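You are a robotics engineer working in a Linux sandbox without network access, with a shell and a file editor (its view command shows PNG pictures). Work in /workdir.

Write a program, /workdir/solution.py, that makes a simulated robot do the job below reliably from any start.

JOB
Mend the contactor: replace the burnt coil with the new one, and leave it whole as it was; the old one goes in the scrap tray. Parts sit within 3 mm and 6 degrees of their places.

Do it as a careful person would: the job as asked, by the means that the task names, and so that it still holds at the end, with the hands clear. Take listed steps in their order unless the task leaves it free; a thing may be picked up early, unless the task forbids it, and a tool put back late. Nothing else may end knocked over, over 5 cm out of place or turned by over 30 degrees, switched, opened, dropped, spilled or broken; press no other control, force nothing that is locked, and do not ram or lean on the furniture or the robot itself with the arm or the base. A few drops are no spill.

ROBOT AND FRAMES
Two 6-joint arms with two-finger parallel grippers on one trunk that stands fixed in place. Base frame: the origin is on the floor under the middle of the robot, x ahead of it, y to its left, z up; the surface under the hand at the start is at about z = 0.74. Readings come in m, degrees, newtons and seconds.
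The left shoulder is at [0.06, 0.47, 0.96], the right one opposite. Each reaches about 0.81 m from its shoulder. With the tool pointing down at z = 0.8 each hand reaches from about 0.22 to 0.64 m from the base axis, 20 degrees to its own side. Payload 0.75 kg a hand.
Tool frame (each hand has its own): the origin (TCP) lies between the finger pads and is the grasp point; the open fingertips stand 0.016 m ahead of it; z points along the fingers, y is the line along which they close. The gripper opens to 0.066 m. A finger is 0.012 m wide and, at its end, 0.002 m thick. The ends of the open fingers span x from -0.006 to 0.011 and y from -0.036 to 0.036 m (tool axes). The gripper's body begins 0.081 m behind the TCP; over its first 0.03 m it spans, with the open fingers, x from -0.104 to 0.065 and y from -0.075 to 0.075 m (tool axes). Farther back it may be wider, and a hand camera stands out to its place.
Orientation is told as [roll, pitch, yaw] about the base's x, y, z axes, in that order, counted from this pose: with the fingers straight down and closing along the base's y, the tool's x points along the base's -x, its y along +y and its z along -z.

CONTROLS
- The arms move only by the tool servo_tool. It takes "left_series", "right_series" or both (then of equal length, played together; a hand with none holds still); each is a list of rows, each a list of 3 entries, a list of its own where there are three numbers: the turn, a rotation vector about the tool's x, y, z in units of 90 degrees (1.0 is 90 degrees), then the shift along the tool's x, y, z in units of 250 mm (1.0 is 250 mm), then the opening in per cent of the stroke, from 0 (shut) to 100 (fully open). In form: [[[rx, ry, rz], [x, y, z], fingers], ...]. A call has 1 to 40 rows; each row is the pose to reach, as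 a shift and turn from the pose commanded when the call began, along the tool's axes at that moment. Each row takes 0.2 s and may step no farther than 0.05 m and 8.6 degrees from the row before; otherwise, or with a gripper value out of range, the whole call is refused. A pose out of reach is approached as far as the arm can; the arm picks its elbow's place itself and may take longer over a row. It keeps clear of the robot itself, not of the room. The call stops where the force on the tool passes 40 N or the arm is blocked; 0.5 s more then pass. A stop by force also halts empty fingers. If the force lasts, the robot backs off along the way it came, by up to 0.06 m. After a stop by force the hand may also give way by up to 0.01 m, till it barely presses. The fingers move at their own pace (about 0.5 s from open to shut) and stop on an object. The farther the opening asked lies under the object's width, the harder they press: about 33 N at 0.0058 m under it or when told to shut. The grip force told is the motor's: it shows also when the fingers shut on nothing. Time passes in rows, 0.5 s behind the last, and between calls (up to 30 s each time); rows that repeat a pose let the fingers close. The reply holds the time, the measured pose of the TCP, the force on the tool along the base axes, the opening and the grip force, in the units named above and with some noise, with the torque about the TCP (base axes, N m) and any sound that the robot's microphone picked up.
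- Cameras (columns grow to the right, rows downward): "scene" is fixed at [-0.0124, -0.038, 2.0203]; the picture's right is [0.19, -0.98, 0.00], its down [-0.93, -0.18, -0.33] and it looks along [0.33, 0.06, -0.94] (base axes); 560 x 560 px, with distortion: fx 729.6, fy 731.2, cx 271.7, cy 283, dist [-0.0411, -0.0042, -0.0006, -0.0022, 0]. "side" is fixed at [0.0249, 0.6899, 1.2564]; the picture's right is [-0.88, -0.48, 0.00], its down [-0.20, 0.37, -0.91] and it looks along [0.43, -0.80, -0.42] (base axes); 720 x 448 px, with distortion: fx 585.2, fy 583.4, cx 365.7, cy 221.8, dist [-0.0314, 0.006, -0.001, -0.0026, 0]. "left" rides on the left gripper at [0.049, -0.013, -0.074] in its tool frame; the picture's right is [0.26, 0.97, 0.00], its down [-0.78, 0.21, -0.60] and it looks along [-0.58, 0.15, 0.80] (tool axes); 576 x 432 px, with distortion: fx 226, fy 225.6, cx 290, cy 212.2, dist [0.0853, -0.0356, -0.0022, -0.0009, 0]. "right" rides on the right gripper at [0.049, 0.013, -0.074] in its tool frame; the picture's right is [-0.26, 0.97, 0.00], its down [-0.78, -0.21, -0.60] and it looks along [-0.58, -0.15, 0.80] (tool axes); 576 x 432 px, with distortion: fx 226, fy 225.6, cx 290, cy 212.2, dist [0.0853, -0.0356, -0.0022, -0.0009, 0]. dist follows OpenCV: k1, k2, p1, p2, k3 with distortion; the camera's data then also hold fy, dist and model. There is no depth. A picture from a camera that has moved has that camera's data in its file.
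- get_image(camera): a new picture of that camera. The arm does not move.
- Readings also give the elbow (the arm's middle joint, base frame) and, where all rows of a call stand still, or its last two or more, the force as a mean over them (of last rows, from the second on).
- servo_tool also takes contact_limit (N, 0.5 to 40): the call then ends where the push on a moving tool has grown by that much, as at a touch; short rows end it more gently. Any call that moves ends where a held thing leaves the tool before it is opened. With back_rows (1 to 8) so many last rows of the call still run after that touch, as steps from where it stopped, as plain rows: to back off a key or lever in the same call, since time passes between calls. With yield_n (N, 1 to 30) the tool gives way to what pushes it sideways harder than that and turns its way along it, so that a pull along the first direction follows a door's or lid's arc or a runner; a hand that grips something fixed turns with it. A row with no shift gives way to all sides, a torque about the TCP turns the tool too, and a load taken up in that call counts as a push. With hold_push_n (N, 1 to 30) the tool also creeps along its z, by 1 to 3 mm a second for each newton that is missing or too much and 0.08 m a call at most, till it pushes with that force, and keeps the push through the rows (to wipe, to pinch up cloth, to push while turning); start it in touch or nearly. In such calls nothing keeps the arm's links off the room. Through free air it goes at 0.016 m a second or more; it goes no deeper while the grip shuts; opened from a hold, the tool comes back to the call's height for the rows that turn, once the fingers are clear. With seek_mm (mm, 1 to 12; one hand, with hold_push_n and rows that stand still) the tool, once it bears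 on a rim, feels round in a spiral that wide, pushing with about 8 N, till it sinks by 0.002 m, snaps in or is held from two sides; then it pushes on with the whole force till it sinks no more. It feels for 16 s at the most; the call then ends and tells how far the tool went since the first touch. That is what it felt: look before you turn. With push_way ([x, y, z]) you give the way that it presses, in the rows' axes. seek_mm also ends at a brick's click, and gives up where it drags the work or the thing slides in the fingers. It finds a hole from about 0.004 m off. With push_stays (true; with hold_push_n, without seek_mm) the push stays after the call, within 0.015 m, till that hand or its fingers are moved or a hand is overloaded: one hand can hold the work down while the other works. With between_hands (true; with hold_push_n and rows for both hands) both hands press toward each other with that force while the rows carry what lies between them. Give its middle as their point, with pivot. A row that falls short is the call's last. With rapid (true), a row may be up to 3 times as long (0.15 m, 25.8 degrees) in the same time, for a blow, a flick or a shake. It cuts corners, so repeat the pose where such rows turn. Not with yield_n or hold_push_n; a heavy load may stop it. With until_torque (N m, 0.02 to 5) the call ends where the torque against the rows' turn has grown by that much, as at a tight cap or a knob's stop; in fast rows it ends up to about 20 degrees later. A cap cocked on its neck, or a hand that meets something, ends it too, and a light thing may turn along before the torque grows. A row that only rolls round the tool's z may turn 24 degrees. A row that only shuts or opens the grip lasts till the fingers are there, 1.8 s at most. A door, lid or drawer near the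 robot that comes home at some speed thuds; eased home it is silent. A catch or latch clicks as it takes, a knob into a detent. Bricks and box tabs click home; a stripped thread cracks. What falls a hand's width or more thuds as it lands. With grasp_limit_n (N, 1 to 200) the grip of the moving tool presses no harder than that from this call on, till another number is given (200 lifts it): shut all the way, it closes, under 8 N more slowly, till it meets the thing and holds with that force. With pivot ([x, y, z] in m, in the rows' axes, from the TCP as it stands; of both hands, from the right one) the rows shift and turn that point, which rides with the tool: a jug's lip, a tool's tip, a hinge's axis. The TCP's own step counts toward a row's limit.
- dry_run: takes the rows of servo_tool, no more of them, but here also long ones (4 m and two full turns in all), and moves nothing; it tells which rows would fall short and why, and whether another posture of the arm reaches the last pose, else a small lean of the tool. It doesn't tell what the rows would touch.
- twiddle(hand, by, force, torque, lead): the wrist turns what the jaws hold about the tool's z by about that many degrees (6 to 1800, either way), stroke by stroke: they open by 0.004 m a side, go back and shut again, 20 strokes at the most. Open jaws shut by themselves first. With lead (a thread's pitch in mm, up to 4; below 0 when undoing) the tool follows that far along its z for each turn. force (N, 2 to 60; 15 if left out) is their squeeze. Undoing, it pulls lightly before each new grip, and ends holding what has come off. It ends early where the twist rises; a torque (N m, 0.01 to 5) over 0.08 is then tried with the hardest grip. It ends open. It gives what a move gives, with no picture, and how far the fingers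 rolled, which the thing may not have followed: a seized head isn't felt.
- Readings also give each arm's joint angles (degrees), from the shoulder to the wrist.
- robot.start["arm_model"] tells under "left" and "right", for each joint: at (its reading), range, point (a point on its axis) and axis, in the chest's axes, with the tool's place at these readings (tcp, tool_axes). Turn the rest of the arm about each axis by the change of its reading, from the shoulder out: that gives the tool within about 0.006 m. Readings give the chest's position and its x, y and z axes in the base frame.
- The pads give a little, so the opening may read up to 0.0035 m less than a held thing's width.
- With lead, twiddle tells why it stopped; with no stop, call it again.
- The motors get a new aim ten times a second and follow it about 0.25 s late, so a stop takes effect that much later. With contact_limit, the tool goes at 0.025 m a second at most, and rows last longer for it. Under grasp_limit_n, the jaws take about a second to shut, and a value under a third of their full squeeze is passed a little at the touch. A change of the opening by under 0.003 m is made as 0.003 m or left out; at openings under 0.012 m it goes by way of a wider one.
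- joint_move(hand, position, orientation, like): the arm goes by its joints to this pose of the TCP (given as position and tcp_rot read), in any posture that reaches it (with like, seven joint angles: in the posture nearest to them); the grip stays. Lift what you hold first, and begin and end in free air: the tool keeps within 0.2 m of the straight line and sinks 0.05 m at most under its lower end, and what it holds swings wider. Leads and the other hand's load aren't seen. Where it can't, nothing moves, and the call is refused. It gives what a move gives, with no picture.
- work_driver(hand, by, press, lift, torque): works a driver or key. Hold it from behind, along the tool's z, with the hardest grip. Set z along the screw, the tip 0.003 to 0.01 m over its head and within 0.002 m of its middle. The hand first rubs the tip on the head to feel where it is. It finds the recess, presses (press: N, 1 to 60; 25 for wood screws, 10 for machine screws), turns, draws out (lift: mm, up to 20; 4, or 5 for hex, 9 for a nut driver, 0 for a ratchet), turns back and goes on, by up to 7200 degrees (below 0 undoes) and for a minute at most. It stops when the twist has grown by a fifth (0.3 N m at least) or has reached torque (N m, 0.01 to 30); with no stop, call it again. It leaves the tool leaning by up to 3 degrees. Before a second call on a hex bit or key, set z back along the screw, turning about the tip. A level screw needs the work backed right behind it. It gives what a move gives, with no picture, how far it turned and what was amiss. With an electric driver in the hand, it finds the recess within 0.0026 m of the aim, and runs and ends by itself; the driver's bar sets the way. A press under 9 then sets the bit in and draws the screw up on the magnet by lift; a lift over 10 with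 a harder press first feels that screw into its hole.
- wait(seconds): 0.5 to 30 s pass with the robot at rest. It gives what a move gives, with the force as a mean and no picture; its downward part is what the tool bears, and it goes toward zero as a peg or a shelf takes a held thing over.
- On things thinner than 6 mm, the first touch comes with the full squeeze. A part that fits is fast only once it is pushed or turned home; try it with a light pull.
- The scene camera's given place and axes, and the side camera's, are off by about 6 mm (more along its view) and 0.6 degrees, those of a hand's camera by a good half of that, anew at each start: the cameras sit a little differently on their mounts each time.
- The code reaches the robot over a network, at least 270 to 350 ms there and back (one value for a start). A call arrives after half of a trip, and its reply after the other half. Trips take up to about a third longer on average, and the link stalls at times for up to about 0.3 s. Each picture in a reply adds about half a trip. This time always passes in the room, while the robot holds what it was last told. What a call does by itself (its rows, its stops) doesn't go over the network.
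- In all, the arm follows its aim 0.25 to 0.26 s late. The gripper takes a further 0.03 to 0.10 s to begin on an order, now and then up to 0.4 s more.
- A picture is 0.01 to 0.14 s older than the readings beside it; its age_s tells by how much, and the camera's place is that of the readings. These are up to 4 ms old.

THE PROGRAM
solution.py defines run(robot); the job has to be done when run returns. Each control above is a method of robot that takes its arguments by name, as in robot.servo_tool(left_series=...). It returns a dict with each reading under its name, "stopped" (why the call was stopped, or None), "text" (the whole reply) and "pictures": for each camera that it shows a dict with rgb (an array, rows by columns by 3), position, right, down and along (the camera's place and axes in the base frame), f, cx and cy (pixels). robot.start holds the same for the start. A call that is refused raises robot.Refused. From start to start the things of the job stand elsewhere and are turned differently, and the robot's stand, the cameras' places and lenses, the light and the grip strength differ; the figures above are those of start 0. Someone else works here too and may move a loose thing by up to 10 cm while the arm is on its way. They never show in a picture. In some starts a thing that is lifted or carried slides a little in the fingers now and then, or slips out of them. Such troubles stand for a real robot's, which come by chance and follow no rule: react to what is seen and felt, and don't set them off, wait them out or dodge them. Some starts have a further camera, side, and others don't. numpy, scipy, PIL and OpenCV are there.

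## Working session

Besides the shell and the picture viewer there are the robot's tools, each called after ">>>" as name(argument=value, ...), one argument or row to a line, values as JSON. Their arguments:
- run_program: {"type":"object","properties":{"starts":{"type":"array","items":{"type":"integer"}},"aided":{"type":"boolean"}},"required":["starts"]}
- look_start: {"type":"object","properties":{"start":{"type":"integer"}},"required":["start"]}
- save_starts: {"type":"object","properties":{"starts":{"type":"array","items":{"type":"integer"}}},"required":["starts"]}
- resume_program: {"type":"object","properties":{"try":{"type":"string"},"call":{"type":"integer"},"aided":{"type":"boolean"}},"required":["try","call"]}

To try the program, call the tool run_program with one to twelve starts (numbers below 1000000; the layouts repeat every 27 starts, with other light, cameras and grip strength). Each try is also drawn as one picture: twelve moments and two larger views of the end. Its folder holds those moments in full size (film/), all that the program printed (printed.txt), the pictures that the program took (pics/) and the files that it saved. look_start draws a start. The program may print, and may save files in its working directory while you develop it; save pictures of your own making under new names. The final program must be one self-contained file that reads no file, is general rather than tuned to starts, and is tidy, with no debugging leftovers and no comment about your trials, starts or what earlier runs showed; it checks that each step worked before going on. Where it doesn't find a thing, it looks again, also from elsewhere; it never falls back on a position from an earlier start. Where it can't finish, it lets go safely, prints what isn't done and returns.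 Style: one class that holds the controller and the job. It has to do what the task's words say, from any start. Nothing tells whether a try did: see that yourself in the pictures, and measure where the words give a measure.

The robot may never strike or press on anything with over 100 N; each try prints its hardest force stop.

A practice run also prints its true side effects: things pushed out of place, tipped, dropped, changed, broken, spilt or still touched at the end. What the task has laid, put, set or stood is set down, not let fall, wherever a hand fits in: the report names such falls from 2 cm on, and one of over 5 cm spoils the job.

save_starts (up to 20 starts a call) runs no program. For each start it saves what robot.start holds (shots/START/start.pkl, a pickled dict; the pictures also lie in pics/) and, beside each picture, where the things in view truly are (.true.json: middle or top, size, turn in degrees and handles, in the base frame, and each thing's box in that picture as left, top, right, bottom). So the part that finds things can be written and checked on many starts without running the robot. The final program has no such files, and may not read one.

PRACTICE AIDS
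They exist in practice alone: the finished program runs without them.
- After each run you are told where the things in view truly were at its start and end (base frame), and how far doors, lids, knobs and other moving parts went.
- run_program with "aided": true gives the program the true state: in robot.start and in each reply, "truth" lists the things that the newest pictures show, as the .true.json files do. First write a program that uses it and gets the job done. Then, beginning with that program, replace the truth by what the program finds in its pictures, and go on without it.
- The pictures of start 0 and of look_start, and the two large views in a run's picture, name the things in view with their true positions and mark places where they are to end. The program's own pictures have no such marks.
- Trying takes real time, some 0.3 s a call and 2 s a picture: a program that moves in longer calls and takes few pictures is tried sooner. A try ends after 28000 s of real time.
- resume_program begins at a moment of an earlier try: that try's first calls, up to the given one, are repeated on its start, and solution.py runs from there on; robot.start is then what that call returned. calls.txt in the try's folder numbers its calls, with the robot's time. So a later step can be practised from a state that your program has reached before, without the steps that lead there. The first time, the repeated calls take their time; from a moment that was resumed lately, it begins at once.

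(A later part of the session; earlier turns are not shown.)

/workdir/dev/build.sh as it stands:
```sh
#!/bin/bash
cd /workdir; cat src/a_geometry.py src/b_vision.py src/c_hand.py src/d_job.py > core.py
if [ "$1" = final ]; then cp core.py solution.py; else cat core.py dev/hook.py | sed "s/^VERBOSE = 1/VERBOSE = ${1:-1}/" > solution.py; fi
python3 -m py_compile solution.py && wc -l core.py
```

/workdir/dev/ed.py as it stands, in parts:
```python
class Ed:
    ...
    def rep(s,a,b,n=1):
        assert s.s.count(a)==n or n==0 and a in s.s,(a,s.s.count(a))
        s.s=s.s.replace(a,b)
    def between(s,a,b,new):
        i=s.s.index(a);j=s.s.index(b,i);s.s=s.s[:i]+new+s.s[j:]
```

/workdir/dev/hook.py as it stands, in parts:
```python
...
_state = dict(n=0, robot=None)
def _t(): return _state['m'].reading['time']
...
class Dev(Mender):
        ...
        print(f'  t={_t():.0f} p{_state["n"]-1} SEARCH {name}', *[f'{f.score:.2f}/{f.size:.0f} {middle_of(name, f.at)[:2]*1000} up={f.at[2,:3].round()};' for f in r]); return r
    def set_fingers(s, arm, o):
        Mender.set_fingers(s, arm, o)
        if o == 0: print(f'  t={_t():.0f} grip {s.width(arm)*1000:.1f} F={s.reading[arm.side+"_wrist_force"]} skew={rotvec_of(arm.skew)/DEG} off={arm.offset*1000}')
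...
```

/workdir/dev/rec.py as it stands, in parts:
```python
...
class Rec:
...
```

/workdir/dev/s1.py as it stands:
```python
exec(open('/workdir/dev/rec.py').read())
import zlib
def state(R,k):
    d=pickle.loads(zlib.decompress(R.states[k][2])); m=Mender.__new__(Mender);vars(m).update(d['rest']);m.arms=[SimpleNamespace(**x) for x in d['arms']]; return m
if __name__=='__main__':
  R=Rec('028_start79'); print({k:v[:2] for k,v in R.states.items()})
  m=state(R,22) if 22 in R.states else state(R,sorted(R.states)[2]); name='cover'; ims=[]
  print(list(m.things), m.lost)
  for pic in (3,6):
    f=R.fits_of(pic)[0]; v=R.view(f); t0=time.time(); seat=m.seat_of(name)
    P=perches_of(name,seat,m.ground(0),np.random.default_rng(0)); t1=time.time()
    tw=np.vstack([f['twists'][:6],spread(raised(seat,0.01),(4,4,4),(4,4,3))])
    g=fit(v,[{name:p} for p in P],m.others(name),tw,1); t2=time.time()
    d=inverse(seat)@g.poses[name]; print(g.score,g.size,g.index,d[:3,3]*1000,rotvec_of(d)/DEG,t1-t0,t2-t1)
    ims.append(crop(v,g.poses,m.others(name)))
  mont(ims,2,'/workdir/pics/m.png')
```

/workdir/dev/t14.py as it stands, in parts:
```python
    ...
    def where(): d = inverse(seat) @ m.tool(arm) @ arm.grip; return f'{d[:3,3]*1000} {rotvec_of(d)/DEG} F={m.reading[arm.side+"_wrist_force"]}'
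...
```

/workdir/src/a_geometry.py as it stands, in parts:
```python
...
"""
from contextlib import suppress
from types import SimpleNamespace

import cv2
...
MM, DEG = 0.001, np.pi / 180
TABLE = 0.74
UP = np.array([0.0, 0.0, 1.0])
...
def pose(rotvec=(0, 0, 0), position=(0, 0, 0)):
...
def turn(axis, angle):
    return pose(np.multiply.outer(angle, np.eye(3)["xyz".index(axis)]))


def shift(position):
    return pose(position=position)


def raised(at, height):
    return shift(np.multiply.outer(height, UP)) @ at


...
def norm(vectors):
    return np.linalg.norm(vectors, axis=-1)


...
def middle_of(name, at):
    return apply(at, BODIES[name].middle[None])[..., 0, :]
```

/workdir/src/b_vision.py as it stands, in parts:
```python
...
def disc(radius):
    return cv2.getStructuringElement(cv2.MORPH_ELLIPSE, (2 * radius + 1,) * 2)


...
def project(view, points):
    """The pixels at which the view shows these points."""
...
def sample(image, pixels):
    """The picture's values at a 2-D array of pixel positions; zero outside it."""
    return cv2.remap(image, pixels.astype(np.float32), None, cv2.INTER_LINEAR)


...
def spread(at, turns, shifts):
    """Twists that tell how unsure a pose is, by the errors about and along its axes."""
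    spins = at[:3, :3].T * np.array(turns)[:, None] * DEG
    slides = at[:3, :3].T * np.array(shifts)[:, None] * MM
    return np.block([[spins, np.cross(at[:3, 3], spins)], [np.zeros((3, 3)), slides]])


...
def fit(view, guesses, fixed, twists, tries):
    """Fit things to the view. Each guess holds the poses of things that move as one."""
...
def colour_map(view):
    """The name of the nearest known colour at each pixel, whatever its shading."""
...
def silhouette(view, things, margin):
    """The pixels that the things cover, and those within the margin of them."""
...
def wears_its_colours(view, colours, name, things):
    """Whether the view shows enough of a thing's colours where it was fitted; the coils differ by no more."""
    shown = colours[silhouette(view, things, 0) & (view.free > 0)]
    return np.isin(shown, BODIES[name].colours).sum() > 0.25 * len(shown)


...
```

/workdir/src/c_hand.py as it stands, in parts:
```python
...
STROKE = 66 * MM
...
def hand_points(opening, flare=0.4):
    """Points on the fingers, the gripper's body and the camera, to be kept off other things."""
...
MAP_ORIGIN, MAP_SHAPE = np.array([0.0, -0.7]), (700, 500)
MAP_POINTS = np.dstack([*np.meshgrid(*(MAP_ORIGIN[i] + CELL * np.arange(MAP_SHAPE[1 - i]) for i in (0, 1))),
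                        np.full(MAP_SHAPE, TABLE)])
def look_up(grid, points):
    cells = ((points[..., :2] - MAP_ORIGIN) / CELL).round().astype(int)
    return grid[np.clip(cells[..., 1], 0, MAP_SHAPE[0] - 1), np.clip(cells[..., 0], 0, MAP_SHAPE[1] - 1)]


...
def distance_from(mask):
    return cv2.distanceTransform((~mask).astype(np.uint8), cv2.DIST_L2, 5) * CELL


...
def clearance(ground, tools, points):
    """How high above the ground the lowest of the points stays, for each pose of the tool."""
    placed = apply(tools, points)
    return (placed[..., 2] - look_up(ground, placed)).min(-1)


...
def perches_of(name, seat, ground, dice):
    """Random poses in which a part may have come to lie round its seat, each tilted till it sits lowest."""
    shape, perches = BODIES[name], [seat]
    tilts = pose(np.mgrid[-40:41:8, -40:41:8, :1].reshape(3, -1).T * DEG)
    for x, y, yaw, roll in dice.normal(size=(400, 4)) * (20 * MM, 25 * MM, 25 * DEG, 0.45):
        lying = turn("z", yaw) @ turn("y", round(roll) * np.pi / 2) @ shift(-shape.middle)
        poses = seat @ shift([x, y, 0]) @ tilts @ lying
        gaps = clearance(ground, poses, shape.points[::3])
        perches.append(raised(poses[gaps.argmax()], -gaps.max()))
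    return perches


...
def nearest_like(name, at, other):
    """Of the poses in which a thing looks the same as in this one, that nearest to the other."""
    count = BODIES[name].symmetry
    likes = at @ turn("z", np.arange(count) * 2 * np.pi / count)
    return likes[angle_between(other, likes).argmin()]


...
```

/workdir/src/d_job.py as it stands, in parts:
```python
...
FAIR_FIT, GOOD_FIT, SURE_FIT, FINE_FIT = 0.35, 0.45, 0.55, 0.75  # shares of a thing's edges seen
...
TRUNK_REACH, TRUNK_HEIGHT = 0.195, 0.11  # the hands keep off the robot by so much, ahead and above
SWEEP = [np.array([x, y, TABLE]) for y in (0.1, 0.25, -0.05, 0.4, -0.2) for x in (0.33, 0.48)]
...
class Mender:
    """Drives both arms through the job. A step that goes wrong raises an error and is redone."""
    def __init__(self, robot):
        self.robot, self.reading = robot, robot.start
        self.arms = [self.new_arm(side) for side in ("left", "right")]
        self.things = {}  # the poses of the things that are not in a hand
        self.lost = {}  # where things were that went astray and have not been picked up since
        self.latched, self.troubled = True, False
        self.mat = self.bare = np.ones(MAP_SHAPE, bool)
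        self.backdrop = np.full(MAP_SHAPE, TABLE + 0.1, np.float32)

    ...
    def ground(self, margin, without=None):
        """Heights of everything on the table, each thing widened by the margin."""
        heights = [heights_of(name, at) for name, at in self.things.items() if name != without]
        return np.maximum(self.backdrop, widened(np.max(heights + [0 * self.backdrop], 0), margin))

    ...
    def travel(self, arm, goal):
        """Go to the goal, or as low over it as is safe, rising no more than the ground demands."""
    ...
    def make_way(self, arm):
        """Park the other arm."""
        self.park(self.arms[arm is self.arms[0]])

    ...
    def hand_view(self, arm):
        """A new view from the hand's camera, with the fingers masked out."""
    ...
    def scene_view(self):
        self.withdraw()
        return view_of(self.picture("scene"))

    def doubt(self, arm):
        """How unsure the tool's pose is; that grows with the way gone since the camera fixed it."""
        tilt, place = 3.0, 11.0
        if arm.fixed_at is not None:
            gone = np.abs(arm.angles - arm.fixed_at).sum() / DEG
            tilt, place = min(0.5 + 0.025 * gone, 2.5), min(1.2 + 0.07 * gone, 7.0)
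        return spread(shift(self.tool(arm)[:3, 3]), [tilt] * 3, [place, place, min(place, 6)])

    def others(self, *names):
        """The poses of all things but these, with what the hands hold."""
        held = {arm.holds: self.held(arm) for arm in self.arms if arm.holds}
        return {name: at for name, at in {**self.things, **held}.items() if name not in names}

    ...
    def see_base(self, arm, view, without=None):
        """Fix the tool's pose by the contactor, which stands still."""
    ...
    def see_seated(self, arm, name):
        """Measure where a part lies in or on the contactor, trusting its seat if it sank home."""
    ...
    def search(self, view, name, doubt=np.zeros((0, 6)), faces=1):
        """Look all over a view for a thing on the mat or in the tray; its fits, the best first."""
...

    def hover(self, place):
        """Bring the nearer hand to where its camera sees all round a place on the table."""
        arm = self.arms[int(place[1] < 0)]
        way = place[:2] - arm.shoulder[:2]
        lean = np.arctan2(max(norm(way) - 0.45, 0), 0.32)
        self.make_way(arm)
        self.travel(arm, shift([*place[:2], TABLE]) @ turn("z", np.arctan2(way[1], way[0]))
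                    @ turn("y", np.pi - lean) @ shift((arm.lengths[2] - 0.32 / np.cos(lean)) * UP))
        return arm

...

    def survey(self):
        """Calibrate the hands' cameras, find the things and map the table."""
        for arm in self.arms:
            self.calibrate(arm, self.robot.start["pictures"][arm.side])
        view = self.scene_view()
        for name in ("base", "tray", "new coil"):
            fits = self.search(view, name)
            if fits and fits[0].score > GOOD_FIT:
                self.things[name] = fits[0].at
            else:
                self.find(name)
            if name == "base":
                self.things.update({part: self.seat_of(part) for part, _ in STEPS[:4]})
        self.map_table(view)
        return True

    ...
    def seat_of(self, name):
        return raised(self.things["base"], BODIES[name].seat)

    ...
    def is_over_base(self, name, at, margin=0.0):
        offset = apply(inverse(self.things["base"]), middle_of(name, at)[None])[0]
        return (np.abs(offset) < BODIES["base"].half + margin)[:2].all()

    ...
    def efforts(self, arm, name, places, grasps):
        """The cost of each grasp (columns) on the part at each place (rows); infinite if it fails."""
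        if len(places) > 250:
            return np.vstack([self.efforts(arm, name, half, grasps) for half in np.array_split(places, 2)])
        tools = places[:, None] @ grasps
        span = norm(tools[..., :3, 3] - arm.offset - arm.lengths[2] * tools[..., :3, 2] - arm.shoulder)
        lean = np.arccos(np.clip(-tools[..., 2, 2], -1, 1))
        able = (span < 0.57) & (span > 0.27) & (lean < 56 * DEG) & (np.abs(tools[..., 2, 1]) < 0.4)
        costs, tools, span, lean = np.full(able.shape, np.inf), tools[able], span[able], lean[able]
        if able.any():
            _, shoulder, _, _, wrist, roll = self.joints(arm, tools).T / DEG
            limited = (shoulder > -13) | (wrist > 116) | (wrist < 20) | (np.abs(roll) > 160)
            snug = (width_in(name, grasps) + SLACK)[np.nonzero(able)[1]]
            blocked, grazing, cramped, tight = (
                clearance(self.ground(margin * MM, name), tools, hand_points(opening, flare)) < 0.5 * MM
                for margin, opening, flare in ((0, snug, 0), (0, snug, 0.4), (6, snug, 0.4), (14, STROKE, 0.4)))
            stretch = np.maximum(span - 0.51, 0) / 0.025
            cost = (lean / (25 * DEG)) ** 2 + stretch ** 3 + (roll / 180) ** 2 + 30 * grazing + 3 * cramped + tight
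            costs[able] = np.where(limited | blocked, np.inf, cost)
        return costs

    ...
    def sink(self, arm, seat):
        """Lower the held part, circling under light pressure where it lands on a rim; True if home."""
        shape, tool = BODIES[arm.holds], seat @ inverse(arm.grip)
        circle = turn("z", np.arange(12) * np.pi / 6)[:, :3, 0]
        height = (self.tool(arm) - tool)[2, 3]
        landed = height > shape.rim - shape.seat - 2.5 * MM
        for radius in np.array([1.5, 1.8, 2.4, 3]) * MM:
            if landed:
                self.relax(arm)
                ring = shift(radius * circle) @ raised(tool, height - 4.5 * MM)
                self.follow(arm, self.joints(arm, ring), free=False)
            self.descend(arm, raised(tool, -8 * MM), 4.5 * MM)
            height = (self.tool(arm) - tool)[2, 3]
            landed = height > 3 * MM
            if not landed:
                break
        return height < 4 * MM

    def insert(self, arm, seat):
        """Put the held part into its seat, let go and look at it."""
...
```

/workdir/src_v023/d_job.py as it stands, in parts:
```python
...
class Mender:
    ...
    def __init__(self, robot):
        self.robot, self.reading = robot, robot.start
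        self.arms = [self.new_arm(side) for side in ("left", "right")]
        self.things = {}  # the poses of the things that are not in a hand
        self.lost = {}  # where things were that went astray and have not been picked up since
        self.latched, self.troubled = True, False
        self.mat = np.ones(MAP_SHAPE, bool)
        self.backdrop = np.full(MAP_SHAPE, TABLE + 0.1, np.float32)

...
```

View /workdir/pics/m.png

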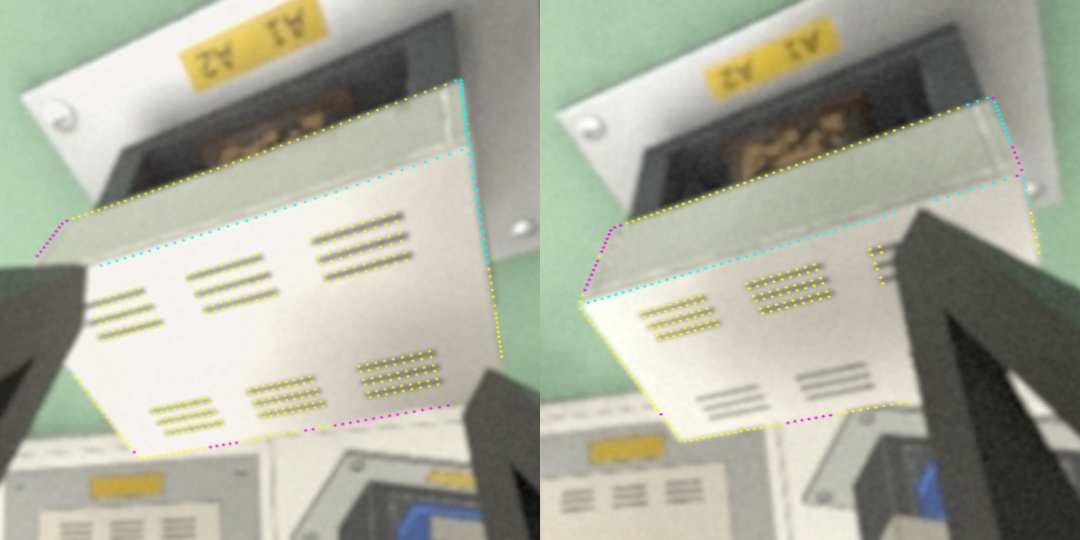

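```bash
cd /workdir && cat dev/ed.py; cat dev/log.sh; cat dev/regress.py | head -40; python3 - <<'E'
exec(open('/workdir/dev/s1.py').read().split("if __name__")[0])
R=Rec('028_start79'); m=state(R,22); print(m.arms[0].lengths)
print({k:v[:2] for k,v in R.states.items()})
E
grep -h -E "SEARCH" runs/02[0-8]_start*/log.txt | grep -v " p0 " | cut -c1-200 | awk '{$1="";print}' | head -90
```

```text
class Ed:
    def __init__(s,p): s.p='/workdir/'+p; s.s=open(s.p).read()
    def __enter__(s): return s
    def __exit__(s,t,*a):
        if t is None: open(s.p,'w').write(s.s)
    def rep(s,a,b,n=1):
        assert s.s.count(a)==n or n==0 and a in s.s,(a,s.s.count(a))
        s.s=s.s.replace(a,b)
    def between(s,a,b,new):
        i=s.s.index(a);j=s.s.index(b,i);s.s=s.s[:i]+new+s.s[j:]
#!/bin/bash
for r in /workdir/runs/$1; do echo == $r; f=$r/log.txt; [ -f $f ] || f=$r/printed.txt; grep -v "mv t" $f | grep -v "   fit" | grep -v "   mount" | cut -c1-${2:-170}; done
# replays a recorded run offline with the present code and compares the commands
exec(open('/workdir/dev/rec.py').read())
r=Rec(sys.argv[1])
class Stop(BaseException): pass
class Offline:
    Refused=KeyError;start=r.start;i=0;n=0;worst=0
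    def get_image(s,camera):
        if r.log[s.i][0]!='get_image': raise Stop(f'picture at {s.i}')
        s.i+=1;s.n+=1;return dict(pictures={camera:r.picture(s.n-1)})
    def servo_tool(s,**kw):
        name,k,o=r.log[s.i];s.i+=1
        flat=lambda k:np.array([[*a,*b,c/100] for a,b,c in list(k.values())[0]])
        if list(k)!=list(kw) or flat(k).shape!=flat(kw).shape: raise Stop(f'differs at {s.i}')
        s.worst=max(s.worst,np.abs(flat(k)-flat(kw)).max())
        return o
o=Offline()
try: run(o)
except Stop as e: print('STOP',e)
print(sys.argv[1],o.i,'of',len(r.log),'worst',o.worst)
[0.31 0.3  0.2 ]
{3: ('advance', 'cover'), 18: ('recover', ()), 22: ('advance', 'cover'), 32: ('advance', 'carrier'), 34: ('recover', ()), 37: ('advance', 'carrier'), 39: ('recover', ()), 42: ('advance', 'carrier'), 44: ('recover', ()), 47: ('advance', 'carrier'), 49: ('recover', ()), 52: ('advance', 'carrier'), 54: ('recover', ()), 57: ('advance', 'carrier'), 59: ('recover', ()), 62: ('advance', 'carrier'), 64: ('recover', ()), 67: ('advance', 'carrier'), 69: ('recover', ()), 72: ('advance', 'carrier'), 74: ('recover', ()), 77: ('advance', 'carrier'), 79: ('recover', ()), 82: ('advance', 'carrier'), 84: ('recover', ()), 87: ('advance', 'carrier'), 89: ('recover', ())}
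 p18 SEARCH new coil 0.86/123 [419.83 63.19] up=[0. 0. 1.]; 0.85/123 [420.09 63.15] up=[0. 0. 1.]; 0.80/123 [420.55 63.7 ] up=[0. 0. 1.];
 p19 SEARCH new coil 0.84/281 [424.06 68.6 ] up=[0. 0. 1.]; 0.83/282 [423.96 68.62] up=[0. 0. 1.]; 0.84/282 [423.79 68.71] up=[0. 0. 1.]; 0.66/68 [562.72 53.16] up=[0. 0. 1.];
 p47 SEARCH carrier 0.71/120 [344.01 181.62] up=[0. 0. 1.]; 0.45/120 [344.95 160.89] up=[0. 0. 1.]; 0.39/120 [343.1 202.67] up=[0. 0. 1.];
 p48 SEARCH carrier 0.97/317 [347.25 180.05] up=[0. 0. 1.]; 0.97/312 [347.25 180.07] up=[0. 0. 1.]; 0.97/318 [347.23 180.1 ] up=[0. 0. 1.];
 p11 SEARCH armature 0.72/76 [518.18 140.19] up=[0. 0. 1.]; 0.34/77 [ 587.87 -169.44] up=[0. 0. 1.]; 0.31/77 [563.44 211.54] up=[0. 0. 1.];
 p12 SEARCH armature 0.93/173 [520.31 141.61] up=[-1. 0. 0.]; 0.93/173 [520.29 141.61] up=[-1. 0. 0.]; 0.76/116 [574.77 216.67] up=[ 0. -1. 0.];
 p23 SEARCH armature 0.74/76 [518.16 140.19] up=[0. 0. 1.]; 0.35/79 [ 578.28 -187.89] up=[0. 0. 1.]; 0.33/77 [563.4 212.6] up=[0. 0. 1.];
 p24 SEARCH armature 0.94/173 [520.67 142.07] up=[-1. 0. 0.]; 0.93/173 [520.68 142.03] up=[-1. 0. 0.]; 0.84/103 [575.65 216.88] up=[ 0. -1. 0.];
 p25 SEARCH armature 0.76/76 [518.13 140.3 ] up=[0. 0. 1.]; 0.33/74 [581.08 210.5 ] up=[0. 0. 1.]; 0.34/79 [ 577.42 -187.95] up=[0. 0. 1.];
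 p26 SEARCH armature 0.95/172 [520.36 141.78] up=[-1. 0. 0.]; 0.94/172 [520.33 141.76] up=[-1. 0. 0.]; 0.83/101 [576.76 216.87] up=[ 0. -1. 0.];
 p27 SEARCH armature 0.73/76 [517.93 140.41] up=[0. 0. 1.]; 0.35/77 [ 587.47 -169.42] up=[0. 0. 1.]; 0.29/77 [563.39 212.7 ] up=[0. 0. 1.];
 p28 SEARCH armature 0.93/171 [520.21 141.81] up=[-1. 0. 0.]; 0.92/171 [520.31 141.7 ] up=[-1. 0. 0.]; 0.84/98 [575.35 216.73] up=[ 0. -1. 0.];
 p29 SEARCH armature 0.76/76 [518.13 140.28] up=[0. 0. 1.]; 0.35/79 [ 577.68 -187.88] up=[0. 0. 1.]; 0.31/74 [580.26 208.47] up=[0. 0. 1.];
 p30 SEARCH armature 0.93/171 [520.52 141.62] up=[-1. 0. 0.]; 0.93/171 [520.48 141.63] up=[-1. 0. 0.]; 0.84/101 [575.19 216.7 ] up=[ 0. -1. 0.];
 p31 SEARCH armature 0.70/76 [518.11 140.1 ] up=[0. 0. 1.]; 0.35/79 [ 577.14 -187.96] up=[0. 0. 1.]; 0.32/76 [579.24 208.71] up=[0. 0. 1.];
 p32 SEARCH armature 0.93/168 [520.77 141.54] up=[-1. 0. 0.]; 0.92/168 [520.79 141.48] up=[-1. 0. 0.]; 0.83/96 [575.96 216.7 ] up=[ 0. -1. 0.];
 p33 SEARCH armature 0.70/76 [518.16 140.22] up=[0. 0. 1.]; 0.36/79 [ 577.28 -187.99] up=[0. 0. 1.]; 0.32/77 [563.57 211.57] up=[0. 0. 1.];
 p34 SEARCH armature 0.90/171 [520.45 141.83] up=[-1. 0. 0.]; 0.91/171 [520.47 141.84] up=[-1. 0. 0.]; 0.84/99 [575.69 216.97] up=[ 0. -1. 0.];
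 p35 SEARCH armature 0.72/76 [518.07 140.17] up=[0. 0. 1.]; 0.35/83 [ 581.76 -167.75] up=[0. 0. 1.]; 0.33/77 [563.46 212.35] up=[0. 0. 1.];
 p36 SEARCH armature 0.90/171 [520.61 141.34] up=[-1. 0. 0.]; 0.70/139 [574.12 338.48] up=[0. 0. 1.]; 0.70/70 [576.95 207.58] up=[ 0. -1. 0.];
 p37 SEARCH armature 0.76/76 [517.96 140.36] up=[0. 0. 1.]; 0.36/79 [ 578.28 -187.96] up=[0. 0. 1.]; 0.33/74 [580.31 210.02] up=[0. 0. 1.];
 p38 SEARCH armature 0.91/170 [520.74 141.63] up=[-1. 0. 0.]; 0.64/152 [559.88 340.88] up=[0. 0. 1.]; 0.81/92 [576.01 216.96] up=[ 0. -1. 0.];
 p39 SEARCH armature 0.70/76 [518.4 140.23] up=[0. 0. 1.]; 0.34/77 [ 588.45 -169.53] up=[0. 0. 1.]; 0.31/77 [563.34 211.34] up=[0. 0. 1.];
 p40 SEARCH armature 0.90/172 [520.9 141.35] up=[-1. 0. 0.]; 0.90/171 [521.07 141.17] up=[-1. 0. 0.]; 0.85/90 [576.01 216.74] up=[ 0. -1. 0.];
 p41 SEARCH armature 0.73/76 [518.18 140.32] up=[0. 0. 1.]; 0.34/79 [ 577.68 -187.92] up=[0. 0. 1.]; 0.30/75 [580.26 208.39] up=[0. 0. 1.];
 p42 SEARCH armature 0.89/171 [520.82 141.17] up=[-1. 0. 0.]; 0.89/171 [520.91 141.08] up=[-1. 0. 0.]; 0.72/57 [575.54 215.96] up=[ 0. -1. 0.];
 p43 SEARCH armature 0.72/76 [518.01 140.46] up=[0. 0. 1.]; 0.35/77 [ 587.53 -169.25] up=[0. 0. 1.]; 0.32/75 [577.74 205.36] up=[0. 0. 1.];
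 p44 SEARCH armature 0.93/173 [520.73 141.52] up=[-1. 0. 0.]; 0.92/173 [520.8 141.41] up=[-1. 0. 0.]; 0.84/92 [576.24 216.75] up=[ 0. -1. 0.];
 p32 SEARCH carrier 0.65/133 [273.53 210.14] up=[0. 0. 1.]; 0.64/132 [273.56 209.84] up=[0. 0. 1.]; 0.34/133 [273.62 229.99] up=[0. 0. 1.];
 p33 SEARCH carrier 0.92/318 [274.98 211.11] up=[0. 0. 1.]; 0.91/318 [274.93 211.17] up=[0. 0. 1.]; 0.92/318 [274.95 211.1 ] up=[0. 0. 1.]; 0.36/40 [349.82 -93.16] up=[ 0. -1. 0.];
 p1 SEARCH armature 0.93/174 [520.26 141.96] up=[-1. 0. 0.]; 0.93/174 [520.19 141.95] up=[-1. 0. 0.]; 0.84/104 [576.01 216.82] up=[ 0. -1. 0.];
 p4 SEARCH armature 0.65/76 [527.03 135.52] up=[0. 0. 1.]; 0.41/79 [ 578.13 -187.94] up=[0. 0. 1.]; 0.35/77 [563.35 209.88] up=[0. 0. 1.];
 p5 SEARCH armature 0.88/172 [529.7 136.53] up=[-1. 0. 0.]; 0.88/172 [529.87 136.41] up=[-1. 0. 0.]; 0.51/168 [578.58 233.94] up=[0. 1. 0.];
 p33 SEARCH cover 0.50/237 [395.28 242.07] up=[0. 0. 1.]; 0.24/233 [218.44 349.18] up=[0. 0. 1.]; 0.22/218 [ 593.44 -143.14] up=[0. 0. 1.];
 p34 SEARCH cover 0.93/360 [399.83 248.49] up=[ 0. 0. -1.]; 0.69/231 [590.75 212.01] up=[ 0. -1. 0.]; 0.38/183 [577.99 90.62] up=[ 0. 0. -1.];
 p22 SEARCH new coil 0.71/157 [260.9 -30.74] up=[0. 0. 1.]; 0.71/157 [260.81 -30.95] up=[0. 0. 1.]; 0.70/157 [260.65 -30.77] up=[0. 0. 1.];
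 p23 SEARCH new coil 0.83/336 [259.54 -30.38] up=[0. 0. 1.]; 0.83/336 [259.55 -30.4 ] up=[0. 0. 1.]; 0.83/336 [259.55 -30.4 ] up=[0. 0. 1.]; 0.60/144 [ 454.64 -126.92] up=[0. 0. 1.];
 p1 SEARCH base 0.32/387 [443.08 52.13] up=[0. 0. 1.]; 0.23/359 [583.51 -21.1 ] up=[0. 0. 1.]; 0.19/381 [703.54 208.06] up=[0. 0. 1.];
 p2 SEARCH base 0.48/986 [447.25 79.05] up=[0. 0. 1.]; 0.41/1038 [443.4 135.93] up=[0. 0. 1.]; 0.26/605 [591.32 220.57] up=[0. 0. 1.];
 p3 SEARCH base 0.66/285 [453.51 85.2 ] up=[0. 0. 1.]; 0.25/624 [ 566.2 -122.16] up=[0. 0. 1.]; 0.20/642 [ 553.06 -143.05] up=[0. 0. 1.];
 p3 SEARCH tray 0.78/186 [319.93 51.86] up=[0. 0. 1.]; 0.29/173 [372.8 65.73] up=[0. 0. 1.]; 0.06/179 [281.2 -18.62] up=[0. 0. 1.];
 p3 SEARCH new coil 0.82/93 [ 398.18 -115.92] up=[0. 0. 1.]; 0.80/92 [ 397.37 -115.18] up=[0. 0. 1.]; 0.24/93 [386.86 -59.97] up=[0. 0. 1.];
 p13 SEARCH armature 0.81/77 [476.97 354.76] up=[0. 0. 1.]; 0.68/77 [476.9 359.19] up=[0. 0. 1.]; 0.32/81 [620.8 301.69] up=[0. 0. 1.];
 p14 SEARCH armature 0.78/179 [481.74 361.74] up=[0. 0. 1.]; 0.80/179 [481.8 361.7] up=[0. 0. 1.]; 0.77/179 [481.8 361.67] up=[0. 0. 1.];
 p30 SEARCH armature 0.80/108 [353.13 306.72] up=[0. 0. 1.]; 0.79/108 [353.21 305.85] up=[0. 0. 1.]; 0.43/48 [577.48 396.03] up=[0. 0. 1.];
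 p31 SEARCH armature 0.86/174 [352.98 302.8 ] up=[0. 0. 1.]; 0.87/174 [353.04 302.72] up=[0. 0. 1.]; 0.86/174 [353.07 302.79] up=[0. 0. 1.];
 p12 SEARCH armature 0.78/101 [432.4 76.34] up=[0. 0. 1.]; 0.77/101 [432.5 76.93] up=[0. 0. 1.]; 0.48/99 [549.7 161.65] up=[0. 0. 1.];
 p13 SEARCH armature 0.84/189 [433.49 77.06] up=[0. 0. 1.]; 0.84/188 [433.57 77.02] up=[0. 0. 1.]; 0.65/196 [434.28 82.06] up=[0. 0. 1.];
 p7 SEARCH carrier 0.32/134 [521.05 223.42] up=[0. 0. 1.]; 0.22/129 [520.53 185.95] up=[0. 0. 1.]; 0.22/125 [521.1 239.37] up=[0. 0. 1.];
 p8 SEARCH carrier 0.98/173 [524.85 228.6 ] up=[ 0. 0. -1.]; 0.97/173 [524.99 228.67] up=[ 0. 0. -1.]; 0.96/173 [525.06 228.64] up=[ 0. 0. -1.];
 p57 SEARCH cover 0.55/236 [336.94 254.06] up=[0. 0. 1.]; 0.31/236 [339.95 292.9 ] up=[0. 0. 1.]; 0.18/211 [700.61 242.55] up=[0. 0. 1.];
 p58 SEARCH cover 0.98/743 [337.14 258.2 ] up=[0. 0. 1.]; 0.68/380 [336.83 258.31] up=[ 0. 0. -1.]; 0.65/376 [337.14 258.24] up=[ 0. 0. -1.]; 0.36/63 [509.31 -53.81] up=[1. 0. 0.];
 p11 SEARCH armature 0.81/85 [518.86 143.91] up=[0. 0. 1.]; 0.82/85 [518.17 143.59] up=[0. 0. 1.]; 0.32/82 [ 656.94 -121.4 ] up=[0. 0. 1.];
 p12 SEARCH armature 0.71/166 [523.92 142.99] up=[0. 0. 1.]; 0.52/177 [521.3 147.02] up=[-1. 0. 0.]; 0.50/182 [518.64 147.38] up=[-1. 0. 0.];
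 p18 SEARCH new coil 0.87/127 [ 407.51 -259.44] up=[0. 0. 1.]; 0.88/127 [ 407.82 -259.38] up=[0. 0. 1.]; 0.87/127 [ 407.27 -259.6 ] up=[0. 0. 1.];
 p19 SEARCH new coil 0.87/280 [ 373.01 -111.17] up=[0. 0. 1.]; 0.77/270 [ 405.8 -261.86] up=[0. 0. 1.]; 0.79/238 [ 406.03 -261.64] up=[0. 0. 1.]; 0.76/252 [ 405.75 -261.71] up=[ 0. 0. -1.];
 p3 SEARCH cover 0.62/223 [314.09 85.13] up=[0. 0. 1.]; 0.30/222 [338.58 108.26] up=[0. 0. 1.]; 0.30/240 [290.68 63.37] up=[0. 0. 1.];
 p4 SEARCH cover 0.98/731 [312.79 87.78] up=[0. 0. 1.]; 0.98/731 [312.79 87.77] up=[0. 0. 1.]; 0.98/731 [312.8 87.79] up=[0. 0. 1.];
 p27 SEARCH new coil 0.77/141 [ 318.09 -142. ] up=[0. 0. 1.]; 0.76/141 [ 317.98 -142.22] up=[0. 0. 1.]; 0.43/138 [ 327.53 -139.9 ] up=[0. 0. 1.];
 p28 SEARCH new coil 0.86/444 [ 318.91 -139.89] up=[0. 0. 1.]; 0.84/331 [ 318.9 -139.64] up=[0. 0. 1.]; 0.85/322 [ 318.89 -139.49] up=[0. 0. 1.];
 p37 SEARCH new coil 0.70/142 [309.68 -51.2 ] up=[0. 0. 1.]; 0.69/142 [309.45 -51.21] up=[0. 0. 1.]; 0.68/142 [309.8 -51.53] up=[0. 0. 1.];
 p38 SEARCH new coil 0.80/306 [310.21 -46.54] up=[0. 0. 1.]; 0.79/306 [310.2 -46.58] up=[0. 0. 1.]; 0.78/307 [310.2 -46.64] up=[0. 0. 1.];
 p55 SEARCH carrier 0.80/139 [435.7 158.77] up=[0. 0. 1.]; 0.80/139 [435.65 158.62] up=[0. 0. 1.]; 0.45/149 [429.28 178.73] up=[0. 0. 1.];
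 p56 SEARCH carrier 0.85/276 [435.47 158.02] up=[0. 0. 1.]; 0.84/276 [435.52 158.01] up=[0. 0. 1.]; 0.84/276 [435.54 157.98] up=[0. 0. 1.];
 p41 SEARCH carrier 0.69/108 [452.11 172.27] up=[0. 0. 1.]; 0.66/108 [451.54 171.66] up=[0. 0. 1.]; 0.37/108 [455.76 192.83] up=[0. 0. 1.];
 p42 SEARCH carrier 0.78/286 [448.62 172.69] up=[0. 0. 1.]; 0.77/285 [448.65 172.71] up=[0. 0. 1.]; 0.77/286 [448.7 172.6] up=[0. 0. 1.];
 p40 SEARCH armature 0.95/95 [519.52 185.7 ] up=[0. 0. 1.]; 0.92/95 [520.45 185.15] up=[0. 0. 1.]; 0.52/88 [ 684.34 -113.32] up=[0. 0. 1.];
 p41 SEARCH armature 0.88/126 [518.96 182.68] up=[0. 0. 1.]; 0.88/126 [519.08 182.59] up=[0. 0. 1.]; 0.65/133 [513.55 185.7 ] up=[0. 0. 1.];
 p37 SEARCH carrier 0.75/134 [449.82 204.18] up=[0. 0. 1.]; 0.74/134 [449.83 203.96] up=[0. 0. 1.]; 0.40/125 [449.66 225.2 ] up=[0. 0. 1.];
 p38 SEARCH carrier 0.94/284 [451.71 205.48] up=[0. 0. 1.]; 0.94/284 [451.71 205.37] up=[0. 0. 1.]; 0.93/285 [451.67 205.54] up=[0. 0. 1.];
 p4 SEARCH cover 0.20/197 [204.96 335.97] up=[0. 0. 1.]; 0.23/255 [679.02 328.73] up=[0. 0. 1.]; 0.22/243 [619.96 -24.82] up=[0. 0. 1.];
 p5 SEARCH cover 0.50/218 [643.46 239.79] up=[0. 1. 0.]; 0.44/107 [683.72 18.87] up=[0. 0. 1.];
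 p6 SEARCH cover 0.74/94 [645.56 286.2 ] up=[ 0. 0. -1.]; 0.68/102 [668.09 303.45] up=[ 0. 0. -1.]; 0.54/87 [669.5 341.01] up=[ 0. 0. -1.];
 p7 SEARCH cover 0.75/260 [709.28 443.36] up=[1. 0. 0.]; 0.66/226 [696.75 437.36] up=[-1. 0. 0.]; 0.50/180 [674.26 328.07] up=[ 0. -1. 0.];
```

```bash
cd /workdir && cp -r src src_v028 && python3 - <<'E'
exec(open('/workdir/dev/ed.py').read())
with Ed('src/a_geometry.py') as e:
    e.rep("from contextlib import suppress\n","from contextlib import suppress\nfrom functools import partial\n")
with Ed('src/b_vision.py') as e:
    e.rep('"""Whether the view shows enough of a thing\'s colours where it was fitted; the coils differ by no more."""',
          '"""Whether the view shows enough of a thing\'s colours where it was fitted."""')
with Ed('src/c_hand.py') as e:
    e.rep('"""Random poses in which a part may have come to lie round its seat, each tilted till it sits lowest."""',
          '"""Random poses in which a part may lie round its seat, each tilted till it sits lowest."""')
with Ed('src/d_job.py') as e:
    e.rep("self.mat = self.bare = np.ones(MAP_SHAPE, bool)","self.mat = np.ones(MAP_SHAPE, bool)")
    e.between("    def hover(self, place):","    def survey(self):",'''    def hover(self, place, height=0.0):
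        """Bring the nearer hand to where its camera sees all round a place at that height."""
        arm = self.arms[int(place[1] < 0)]
        way = place[:2] - arm.shoulder[:2]
        lean = np.arctan2(max(norm(way) - 0.45, 0), 0.32)
        self.make_way(arm)
        self.travel(arm, shift([*place[:2], TABLE + height]) @ turn("z", np.arctan2(way[1], way[0]))
                    @ turn("y", np.pi - lean) @ shift((arm.lengths[2] - 0.32 / np.cos(lean)) * UP))
        return arm

    def look_on_table(self, place, name):
        """Look for a thing round a place. Gives a score, lower off the bare table, and the pose."""
        arm, faces = self.hover(place), 1 if name in ("base", "tray") else 6
        for found in self.search(self.hand_view(arm), name, self.doubt(arm), faces):
            clutter = look_up(self.backdrop, middle_of(name, found.at)) - self.backdrop.min()
            if found.score - 10 * clutter > GOOD_FIT and found.size > 130:
                return found.score - 10 * clutter, found.at
        return 0, None

    def look_on_contactor(self, name):
        """Look for a part in, on or against the contactor. Gives a score and the pose."""
        seat = self.seat_of(name)
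        arm = self.hover(seat[:3, 3], 50 * MM)
        view = self.hand_view(arm)
        with suppress(RuntimeError):
            self.see_base(arm, view)
        perches = perches_of(name, seat, self.ground(0), np.random.default_rng(int(self.reading["time"])))
        twists = np.vstack([self.doubt(arm), spread(raised(seat, 10 * MM), (4, 4, 4), (4, 4, 3))])
        found = fit(view, [{name: at} for at in perches], self.others(name), twists, 1)
        if found and found.score > SURE_FIT and wears_its_colours(view, colour_map(view), name, found.poses):
            self.things.update(found.poses)
            with suppress(RuntimeError):
                self.see_seated(arm, name)
                at = self.things.pop(name)
                return found.score - 0.15 * (not self.is_over_base(name, at)), at
        self.things.pop(name, None)
        return 0, None

    def find(self, name):
        """Look for a thing at hints, then all over, asking less of its best fit with each look."""
        last, best = self.lost.get(name), (0, None)
        hints = [middle_of(name, found.at) for found in self.search(self.scene_view(), name)]
        hints[1:1] = [] if last is None else [middle_of(name, last)]
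        looks = [partial(self.look_on_table, place) for place in hints + SWEEP]
        if last is not None and name != "tray":
            looks.insert(0 if self.is_over_base(name, last, 30 * MM) else len(hints), self.look_on_contactor)
        for count, look in enumerate(looks):
            score, at = best = max(best, look(name), key=lambda seen: seen[0])
            if score > max(FINE_FIT - 0.04 * count, GOOD_FIT if name == "tray" else SURE_FIT):
                self.things[name] = nearest_like(name, at, at if last is None else last)
                return
        raise RuntimeError(f"the {name} was not found")

    def map_table(self, view):
        """Map the mat round the contactor, and allow for whatever may rise beyond the bare table."""
        colours, pixels = colour_map(view), project(view, MAP_POINTS)
        green = np.isin(colours, ("mat", "shade")) | silhouette(view, self.things, 4)
        green, beige = (sample(mask.astype(np.uint8), pixels) for mask in (green, colours == "beige"))
        regions = cv2.connectedComponents(cv2.morphologyEx(green, cv2.MORPH_CLOSE, np.ones((7, 7))))[1]
        base, ahead = self.things["base"][:3, 3], MAP_POINTS[..., 0]
        self.mat = regions == look_up(regions, base)
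        bare = cv2.morphologyEx(beige, cv2.MORPH_OPEN, disc(8)) | self.mat
        bare = cv2.morphologyEx(bare, cv2.MORPH_CLOSE, disc(8)) > 0
        rise = np.minimum(2 * distance_from(bare), np.where(ahead > base[0], 0.15, 0.015))
        self.backdrop = (TABLE + np.where(ahead < TRUNK_REACH, TRUNK_HEIGHT, rise)).astype(np.float32)

''')
    e.rep('''            blocked, grazing, cramped, tight = (
                clearance(self.ground(margin * MM, name), tools, hand_points(opening, flare)) < 0.5 * MM
                for margin, opening, flare in ((0, snug, 0), (0, snug, 0.4), (6, snug, 0.4), (14, STROKE, 0.4)))
            stretch = np.maximum(span - 0.51, 0) / 0.025
            cost = (lean / (25 * DEG)) ** 2 + stretch ** 3 + (roll / 180) ** 2 + 30 * grazing + 3 * cramped + tight
            costs[able] = np.where(limited | blocked, np.inf, cost)
''','''            blocked, grazing, cramped, tight = (
                clearance(self.ground(margin * MM, name), tools, hand_points(*fingers)) < 0.5 * MM
                for margin, *fingers in ((0, snug, 0), (0, snug), (6, snug), (14, STROKE)))
            stretch = np.maximum(span - 0.51, 0) / 0.025
            strain = (lean / (25 * DEG)) ** 2 + stretch ** 3 + (roll / 180) ** 2
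            costs[able] = np.where(limited | blocked, np.inf, strain + 30 * grazing + 3 * cramped + tight)
''')
    e.rep("for radius in np.array([1.5, 1.8, 2.4, 3]) * MM:","for radius, leeway in np.array([(1.5, 3), (1.8, 4), (2.4, 4), (2.7, 4)]) * MM:")
    e.rep('''            landed = height > 3 * MM
            if not landed:
                break
        return height < 4 * MM
''','''            landed = height > leeway
            if not landed:
                return True
        return False
''')
with Ed('dev/hook.py') as e:
    e.rep("    def set_fingers(s, arm, o):\n","""    def look_on_contactor(s, name):
        r = Mender.look_on_contactor(s, name); print(f'  t={_t():.0f} p{_state["n"]-1} PERCH {name} {r[0]:.2f}'); return r
    def set_fingers(s, arm, o):
""")
E
dev/build.sh 2; awk 'length>108 {print FILENAME": "FNR": "length}' src/*.py; python3 dev/resume.py 028_start79 22 dev/t15.py 2; grep -n "bare" dev/*.py | head
```

```text
1421 core.py
src/d_job.py: 410: 109
src/d_job.py: 426: 109
1421 core.py
dev/c5.py:19:        m.map_table(v); im=np.clip((m.ground(0)-TABLE)*1700,0,255).astype(np.uint8);im=cv2.merge([im,np.maximum(im,m.mat*np.uint8(90)),np.maximum(im,m.bare*np.uint8(60))])
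```

>>> resume_program(
  try="028_start79",
  call=22,
)

```text
start 79: the program ran to its end; ended at 471 s after 266 calls; force stops 0; side effects: none; picture: runs/029_start79/film.png
truly, at the start (base frame, m): new coil middle [0.528, -0.039, 0.755], turned 29.0 degrees; arc cover middle [0.5, 0.145, 0.809], turned -90.0 degrees; burnt coil middle [0.5, 0.145, 0.767], turned -90.0 degrees; scrap tray top [0.356, -0.087, 0.744], turned -142.0 degrees; scrap tray middle [0.356, -0.087, 0.755], turned -142.0 degrees; brown plug middle [0.385, -0.271, 0.746], turned -90.0 degrees; green plug middle [0.345, -0.283, 0.746], turned -90.0 degrees; blue plug middle [0.425, -0.271, 0.746], turned -90.0 degrees; grey plug middle [0.305, -0.295, 0.746], turned -90.0 degrees; black plug middle [0.465, -0.283, 0.746], turned -90.0 degrees; leaflet middle [0.708, 0.123, 0.873], turned -99.0 degrees
truly, at the end (base frame, m): new coil middle [0.501, 0.145, 0.767], turned -90.0 degrees; arc cover middle [0.5, 0.145, 0.809], turned -90.0 degrees; burnt coil middle [0.356, -0.086, 0.759], turned -52.0 degrees; scrap tray top [0.356, -0.087, 0.744], turned -142.0 degrees; grey plug middle [0.305, -0.295, 0.746], turned -90.0 degrees; green plug middle [0.345, -0.283, 0.746], turned -90.0 degrees; brown plug middle [0.385, -0.271, 0.746], turned -90.0 degrees; blue plug middle [0.425, -0.271, 0.746], turned -90.0 degrees; black plug middle [0.465, -0.283, 0.746], turned -90.0 degrees; scrap tray middle [0.356, -0.087, 0.755], turned -142.0 degrees
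  t=462 call 262 HEARD snap STOP None F=[-6.1, 5.2, 20.8] w=0.0
left []
END t 470.8 calls 266 pics 48 cpu 74
```

```bash
cd /workdir && sed -i 's/,np.maximum(im,m.bare\*np.uint8(60))/,im/' dev/c5.py; grep -v "mv t" runs/029_start79/log.txt | head -40 | cut -c1-190
```

```text
   fit p0 ['cover'] s=0.21 n=243 u=2.4 d=[10.16 17.25 -0.  ] r=[-0.   -0.    5.12]
   fit p0 ['cover'] s=0.19 n=197 u=2.4 d=[-21.41  -0.94   0.  ] r=[ 0.   -0.    0.07]
   fit p0 ['cover'] s=0.19 n=256 u=2.0 d=[14.7  -6.57  0.02] r=[-0.    0.    5.15]
  t=48 p0 SEARCH cover 0.19/197 [204.98 335.16] up=[0. 0. 1.]; 0.21/243 [619.87 -25.19] up=[0. 0. 1.]; 0.19/256 [678.23 325.43] up=[0. 0. 1.];
   mount left 0.96 [ 47.63 -13.05 -75.74]
   fit p1 ['base', 'carrier', 'armature', 'burnt coil'] s=0.36 n=973 u=1.3 d=[ 3.07  3.71 -4.15] r=[1.15 1.38 1.06]
   fit p1 ['base', 'carrier', 'armature', 'burnt coil'] s=0.37 n=959 u=0.7 d=[ 3.16  3.6  -4.28] r=[1.38 1.57 1.12]
   fit p1 ['cover'] s=0.98 n=668 u=1.7 d=[-5.79  3.05 -0.22] r=[ 0.55 -6.48 -0.15]
   fit p2 ['base', 'carrier', 'armature', 'burnt coil'] s=0.69 n=393 u=1.2 d=[ 0.85  7.61 -4.81] r=[0.55 0.3  1.19]
   fit p2 ['cover'] s=0.44 n=470 u=6.6 d=[-4.44 -0.37 -0.36] r=[ 0.01 -0.05 -0.57]
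   fit p2 ['cover'] s=0.98 n=661 u=1.0 d=[-2.67 -3.5   4.38] r=[-0.22 -0.18 -0.9 ]
  t=54 SEATED? cover [-6.48 -0.41  4.28] [ 0.31 -6.67 -1.03]
  t=54 p2 PERCH cover 0.98
t=54 call 5 p3 PLAN cover->aside left via=aside up=[0.1 0.  1. ]>[0. 0. 1.] from [492.76 145.79 826.22] lean 5 span 0.517 roll 55 to [360.   159.08 770.15] lean 5 span 0.420 roll 52
   fit p3 ['cover'] s=0.97 n=763 u=1.3 d=[ 1.34  3.71 -2.42] r=[-0.69  0.13  0.72]
   fit p4 ['cover'] s=0.93 n=789 u=0.8 d=[-0.07 -1.27  0.13] r=[ 0.49 -0.04  0.14]
  t=98 descend touch=False e=[-0.29  0.86  1.42] F=[-5.0, 2.9, 3.9]
  t=101 grip 55.1 F=[-15.6, 11.1, 3.1] skew=[ 1.03 -4.38 -1.64] off=[ 0.68 -2.69  3.94]
   fit p5 ['cover'] s=0.77 n=838 u=2.0 d=[-0.05  0.12  0.1 ] r=[ 0.06 -0.05  0.08]
   fit p5 ['cover'] s=0.87 n=837 u=1.1 d=[-0.06  0.14  0.45] r=[ 0.61 -0.33  0.26]
   fit p5 ['cover'] s=0.89 n=837 u=0.7 d=[-0.05  0.12  0.43] r=[ 0.67 -0.42  0.29]
  t=109 descend touch=True e=[ 0.63 -1.82 27.21] F=[0.2, -1.0, 15.2]
   fit p6 ['cover'] s=0.99 n=834 u=0.9 d=[ 0.53 -1.02 -1.11] r=[ 1.76  0.46 -0.24]
t=114 call 29 p7 PLAN carrier->aside left via=aside up=[0. 0. 1.]>[0. 0. 1.] from [502.78 147.87 817.16] lean 10 span 0.531 roll 60 to [460.   320.66 764.16] lean 10 span 0.416 roll 83
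   fit p7 ['base', 'carrier', 'armature', 'burnt coil'] s=0.73 n=1093 u=0.7 d=[-0.78  1.54 -1.04] r=[ 0.47 -0.17  0.05]
   fit p8 ['base', 'carrier', 'armature', 'burnt coil'] s=0.70 n=1111 u=0.7 d=[0.29 0.46 0.41] r=[-0.07 -0.37  0.29]
  t=126 descend touch=False e=[ 0.09 -0.88  1.59] F=[-9.3, 5.4, 2.5]
  t=130 grip 31.2 F=[-7.9, 5.6, 3.5] skew=[ 0.63 -3.73 -1.89] off=[ 1.47 -3.01  1.05]
   fit p9 ['carrier'] s=0.58 n=359 u=0.5 d=[ 0.02  0.01 -0.04] r=[ 0.01  0.   -0.02]
   fit p9 ['carrier'] s=0.67 n=356 u=0.8 d=[ 0.18 -0.43 -0.8 ] r=[ 0.09 -0.11 -0.28]
   fit p9 ['carrier'] s=0.67 n=358 u=0.5 d=[ 0.17 -0.46 -0.82] r=[ 0.11 -0.12 -0.3 ]
  t=139 descend touch=True e=[ 1.22  0.08 24.13] F=[-11.8, 4.2, 12.5]
   fit p10 ['carrier'] s=0.72 n=372 u=0.6 d=[ 1.52 -0.43  0.72] r=[-1.13 -0.46  0.02]
t=144 call 52 p11 PLAN armature->aside left via=aside up=[0. 0. 1.]>[0. 0. 1.] from [502.78 147.87 810.26] lean 10 span 0.530 roll 61 to [360.   320.66 764.16] lean 10 span 0.321 roll 86
   fit p11 ['base', 'armature', 'burnt coil'] s=0.76 n=1025 u=0.7 d=[ 0.01  0.13 -0.61] r=[-0.19 -0.08  0.02]
   fit p12 ['base', 'armature', 'burnt coil'] s=0.71 n=1098 u=0.6 d=[ 0.86 -0.02  0.63] r=[ 0.  -0.   0.2]
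  t=156 descend touch=False e=[-0.59  0.14 -1.9 ] F=[-3.6, 3.4, 3.8]
  t=158 grip 19.4 F=[-5.9, 3.1, 2.5] skew=[ 0.75 -4.02 -1.83] off=[ 0.59 -2.89  1.46]
   fit p13 ['armature'] s=0.57 n=169 u=0.6 d=[ 0.04 -0.04  0.02] r=[-0.   -0.01 -0.02]
   fit p13 ['armature'] s=0.72 n=169 u=1.2 d=[ 0.26 -0.64  0.2 ] r=[ 0.7   0.03 -0.29]
```

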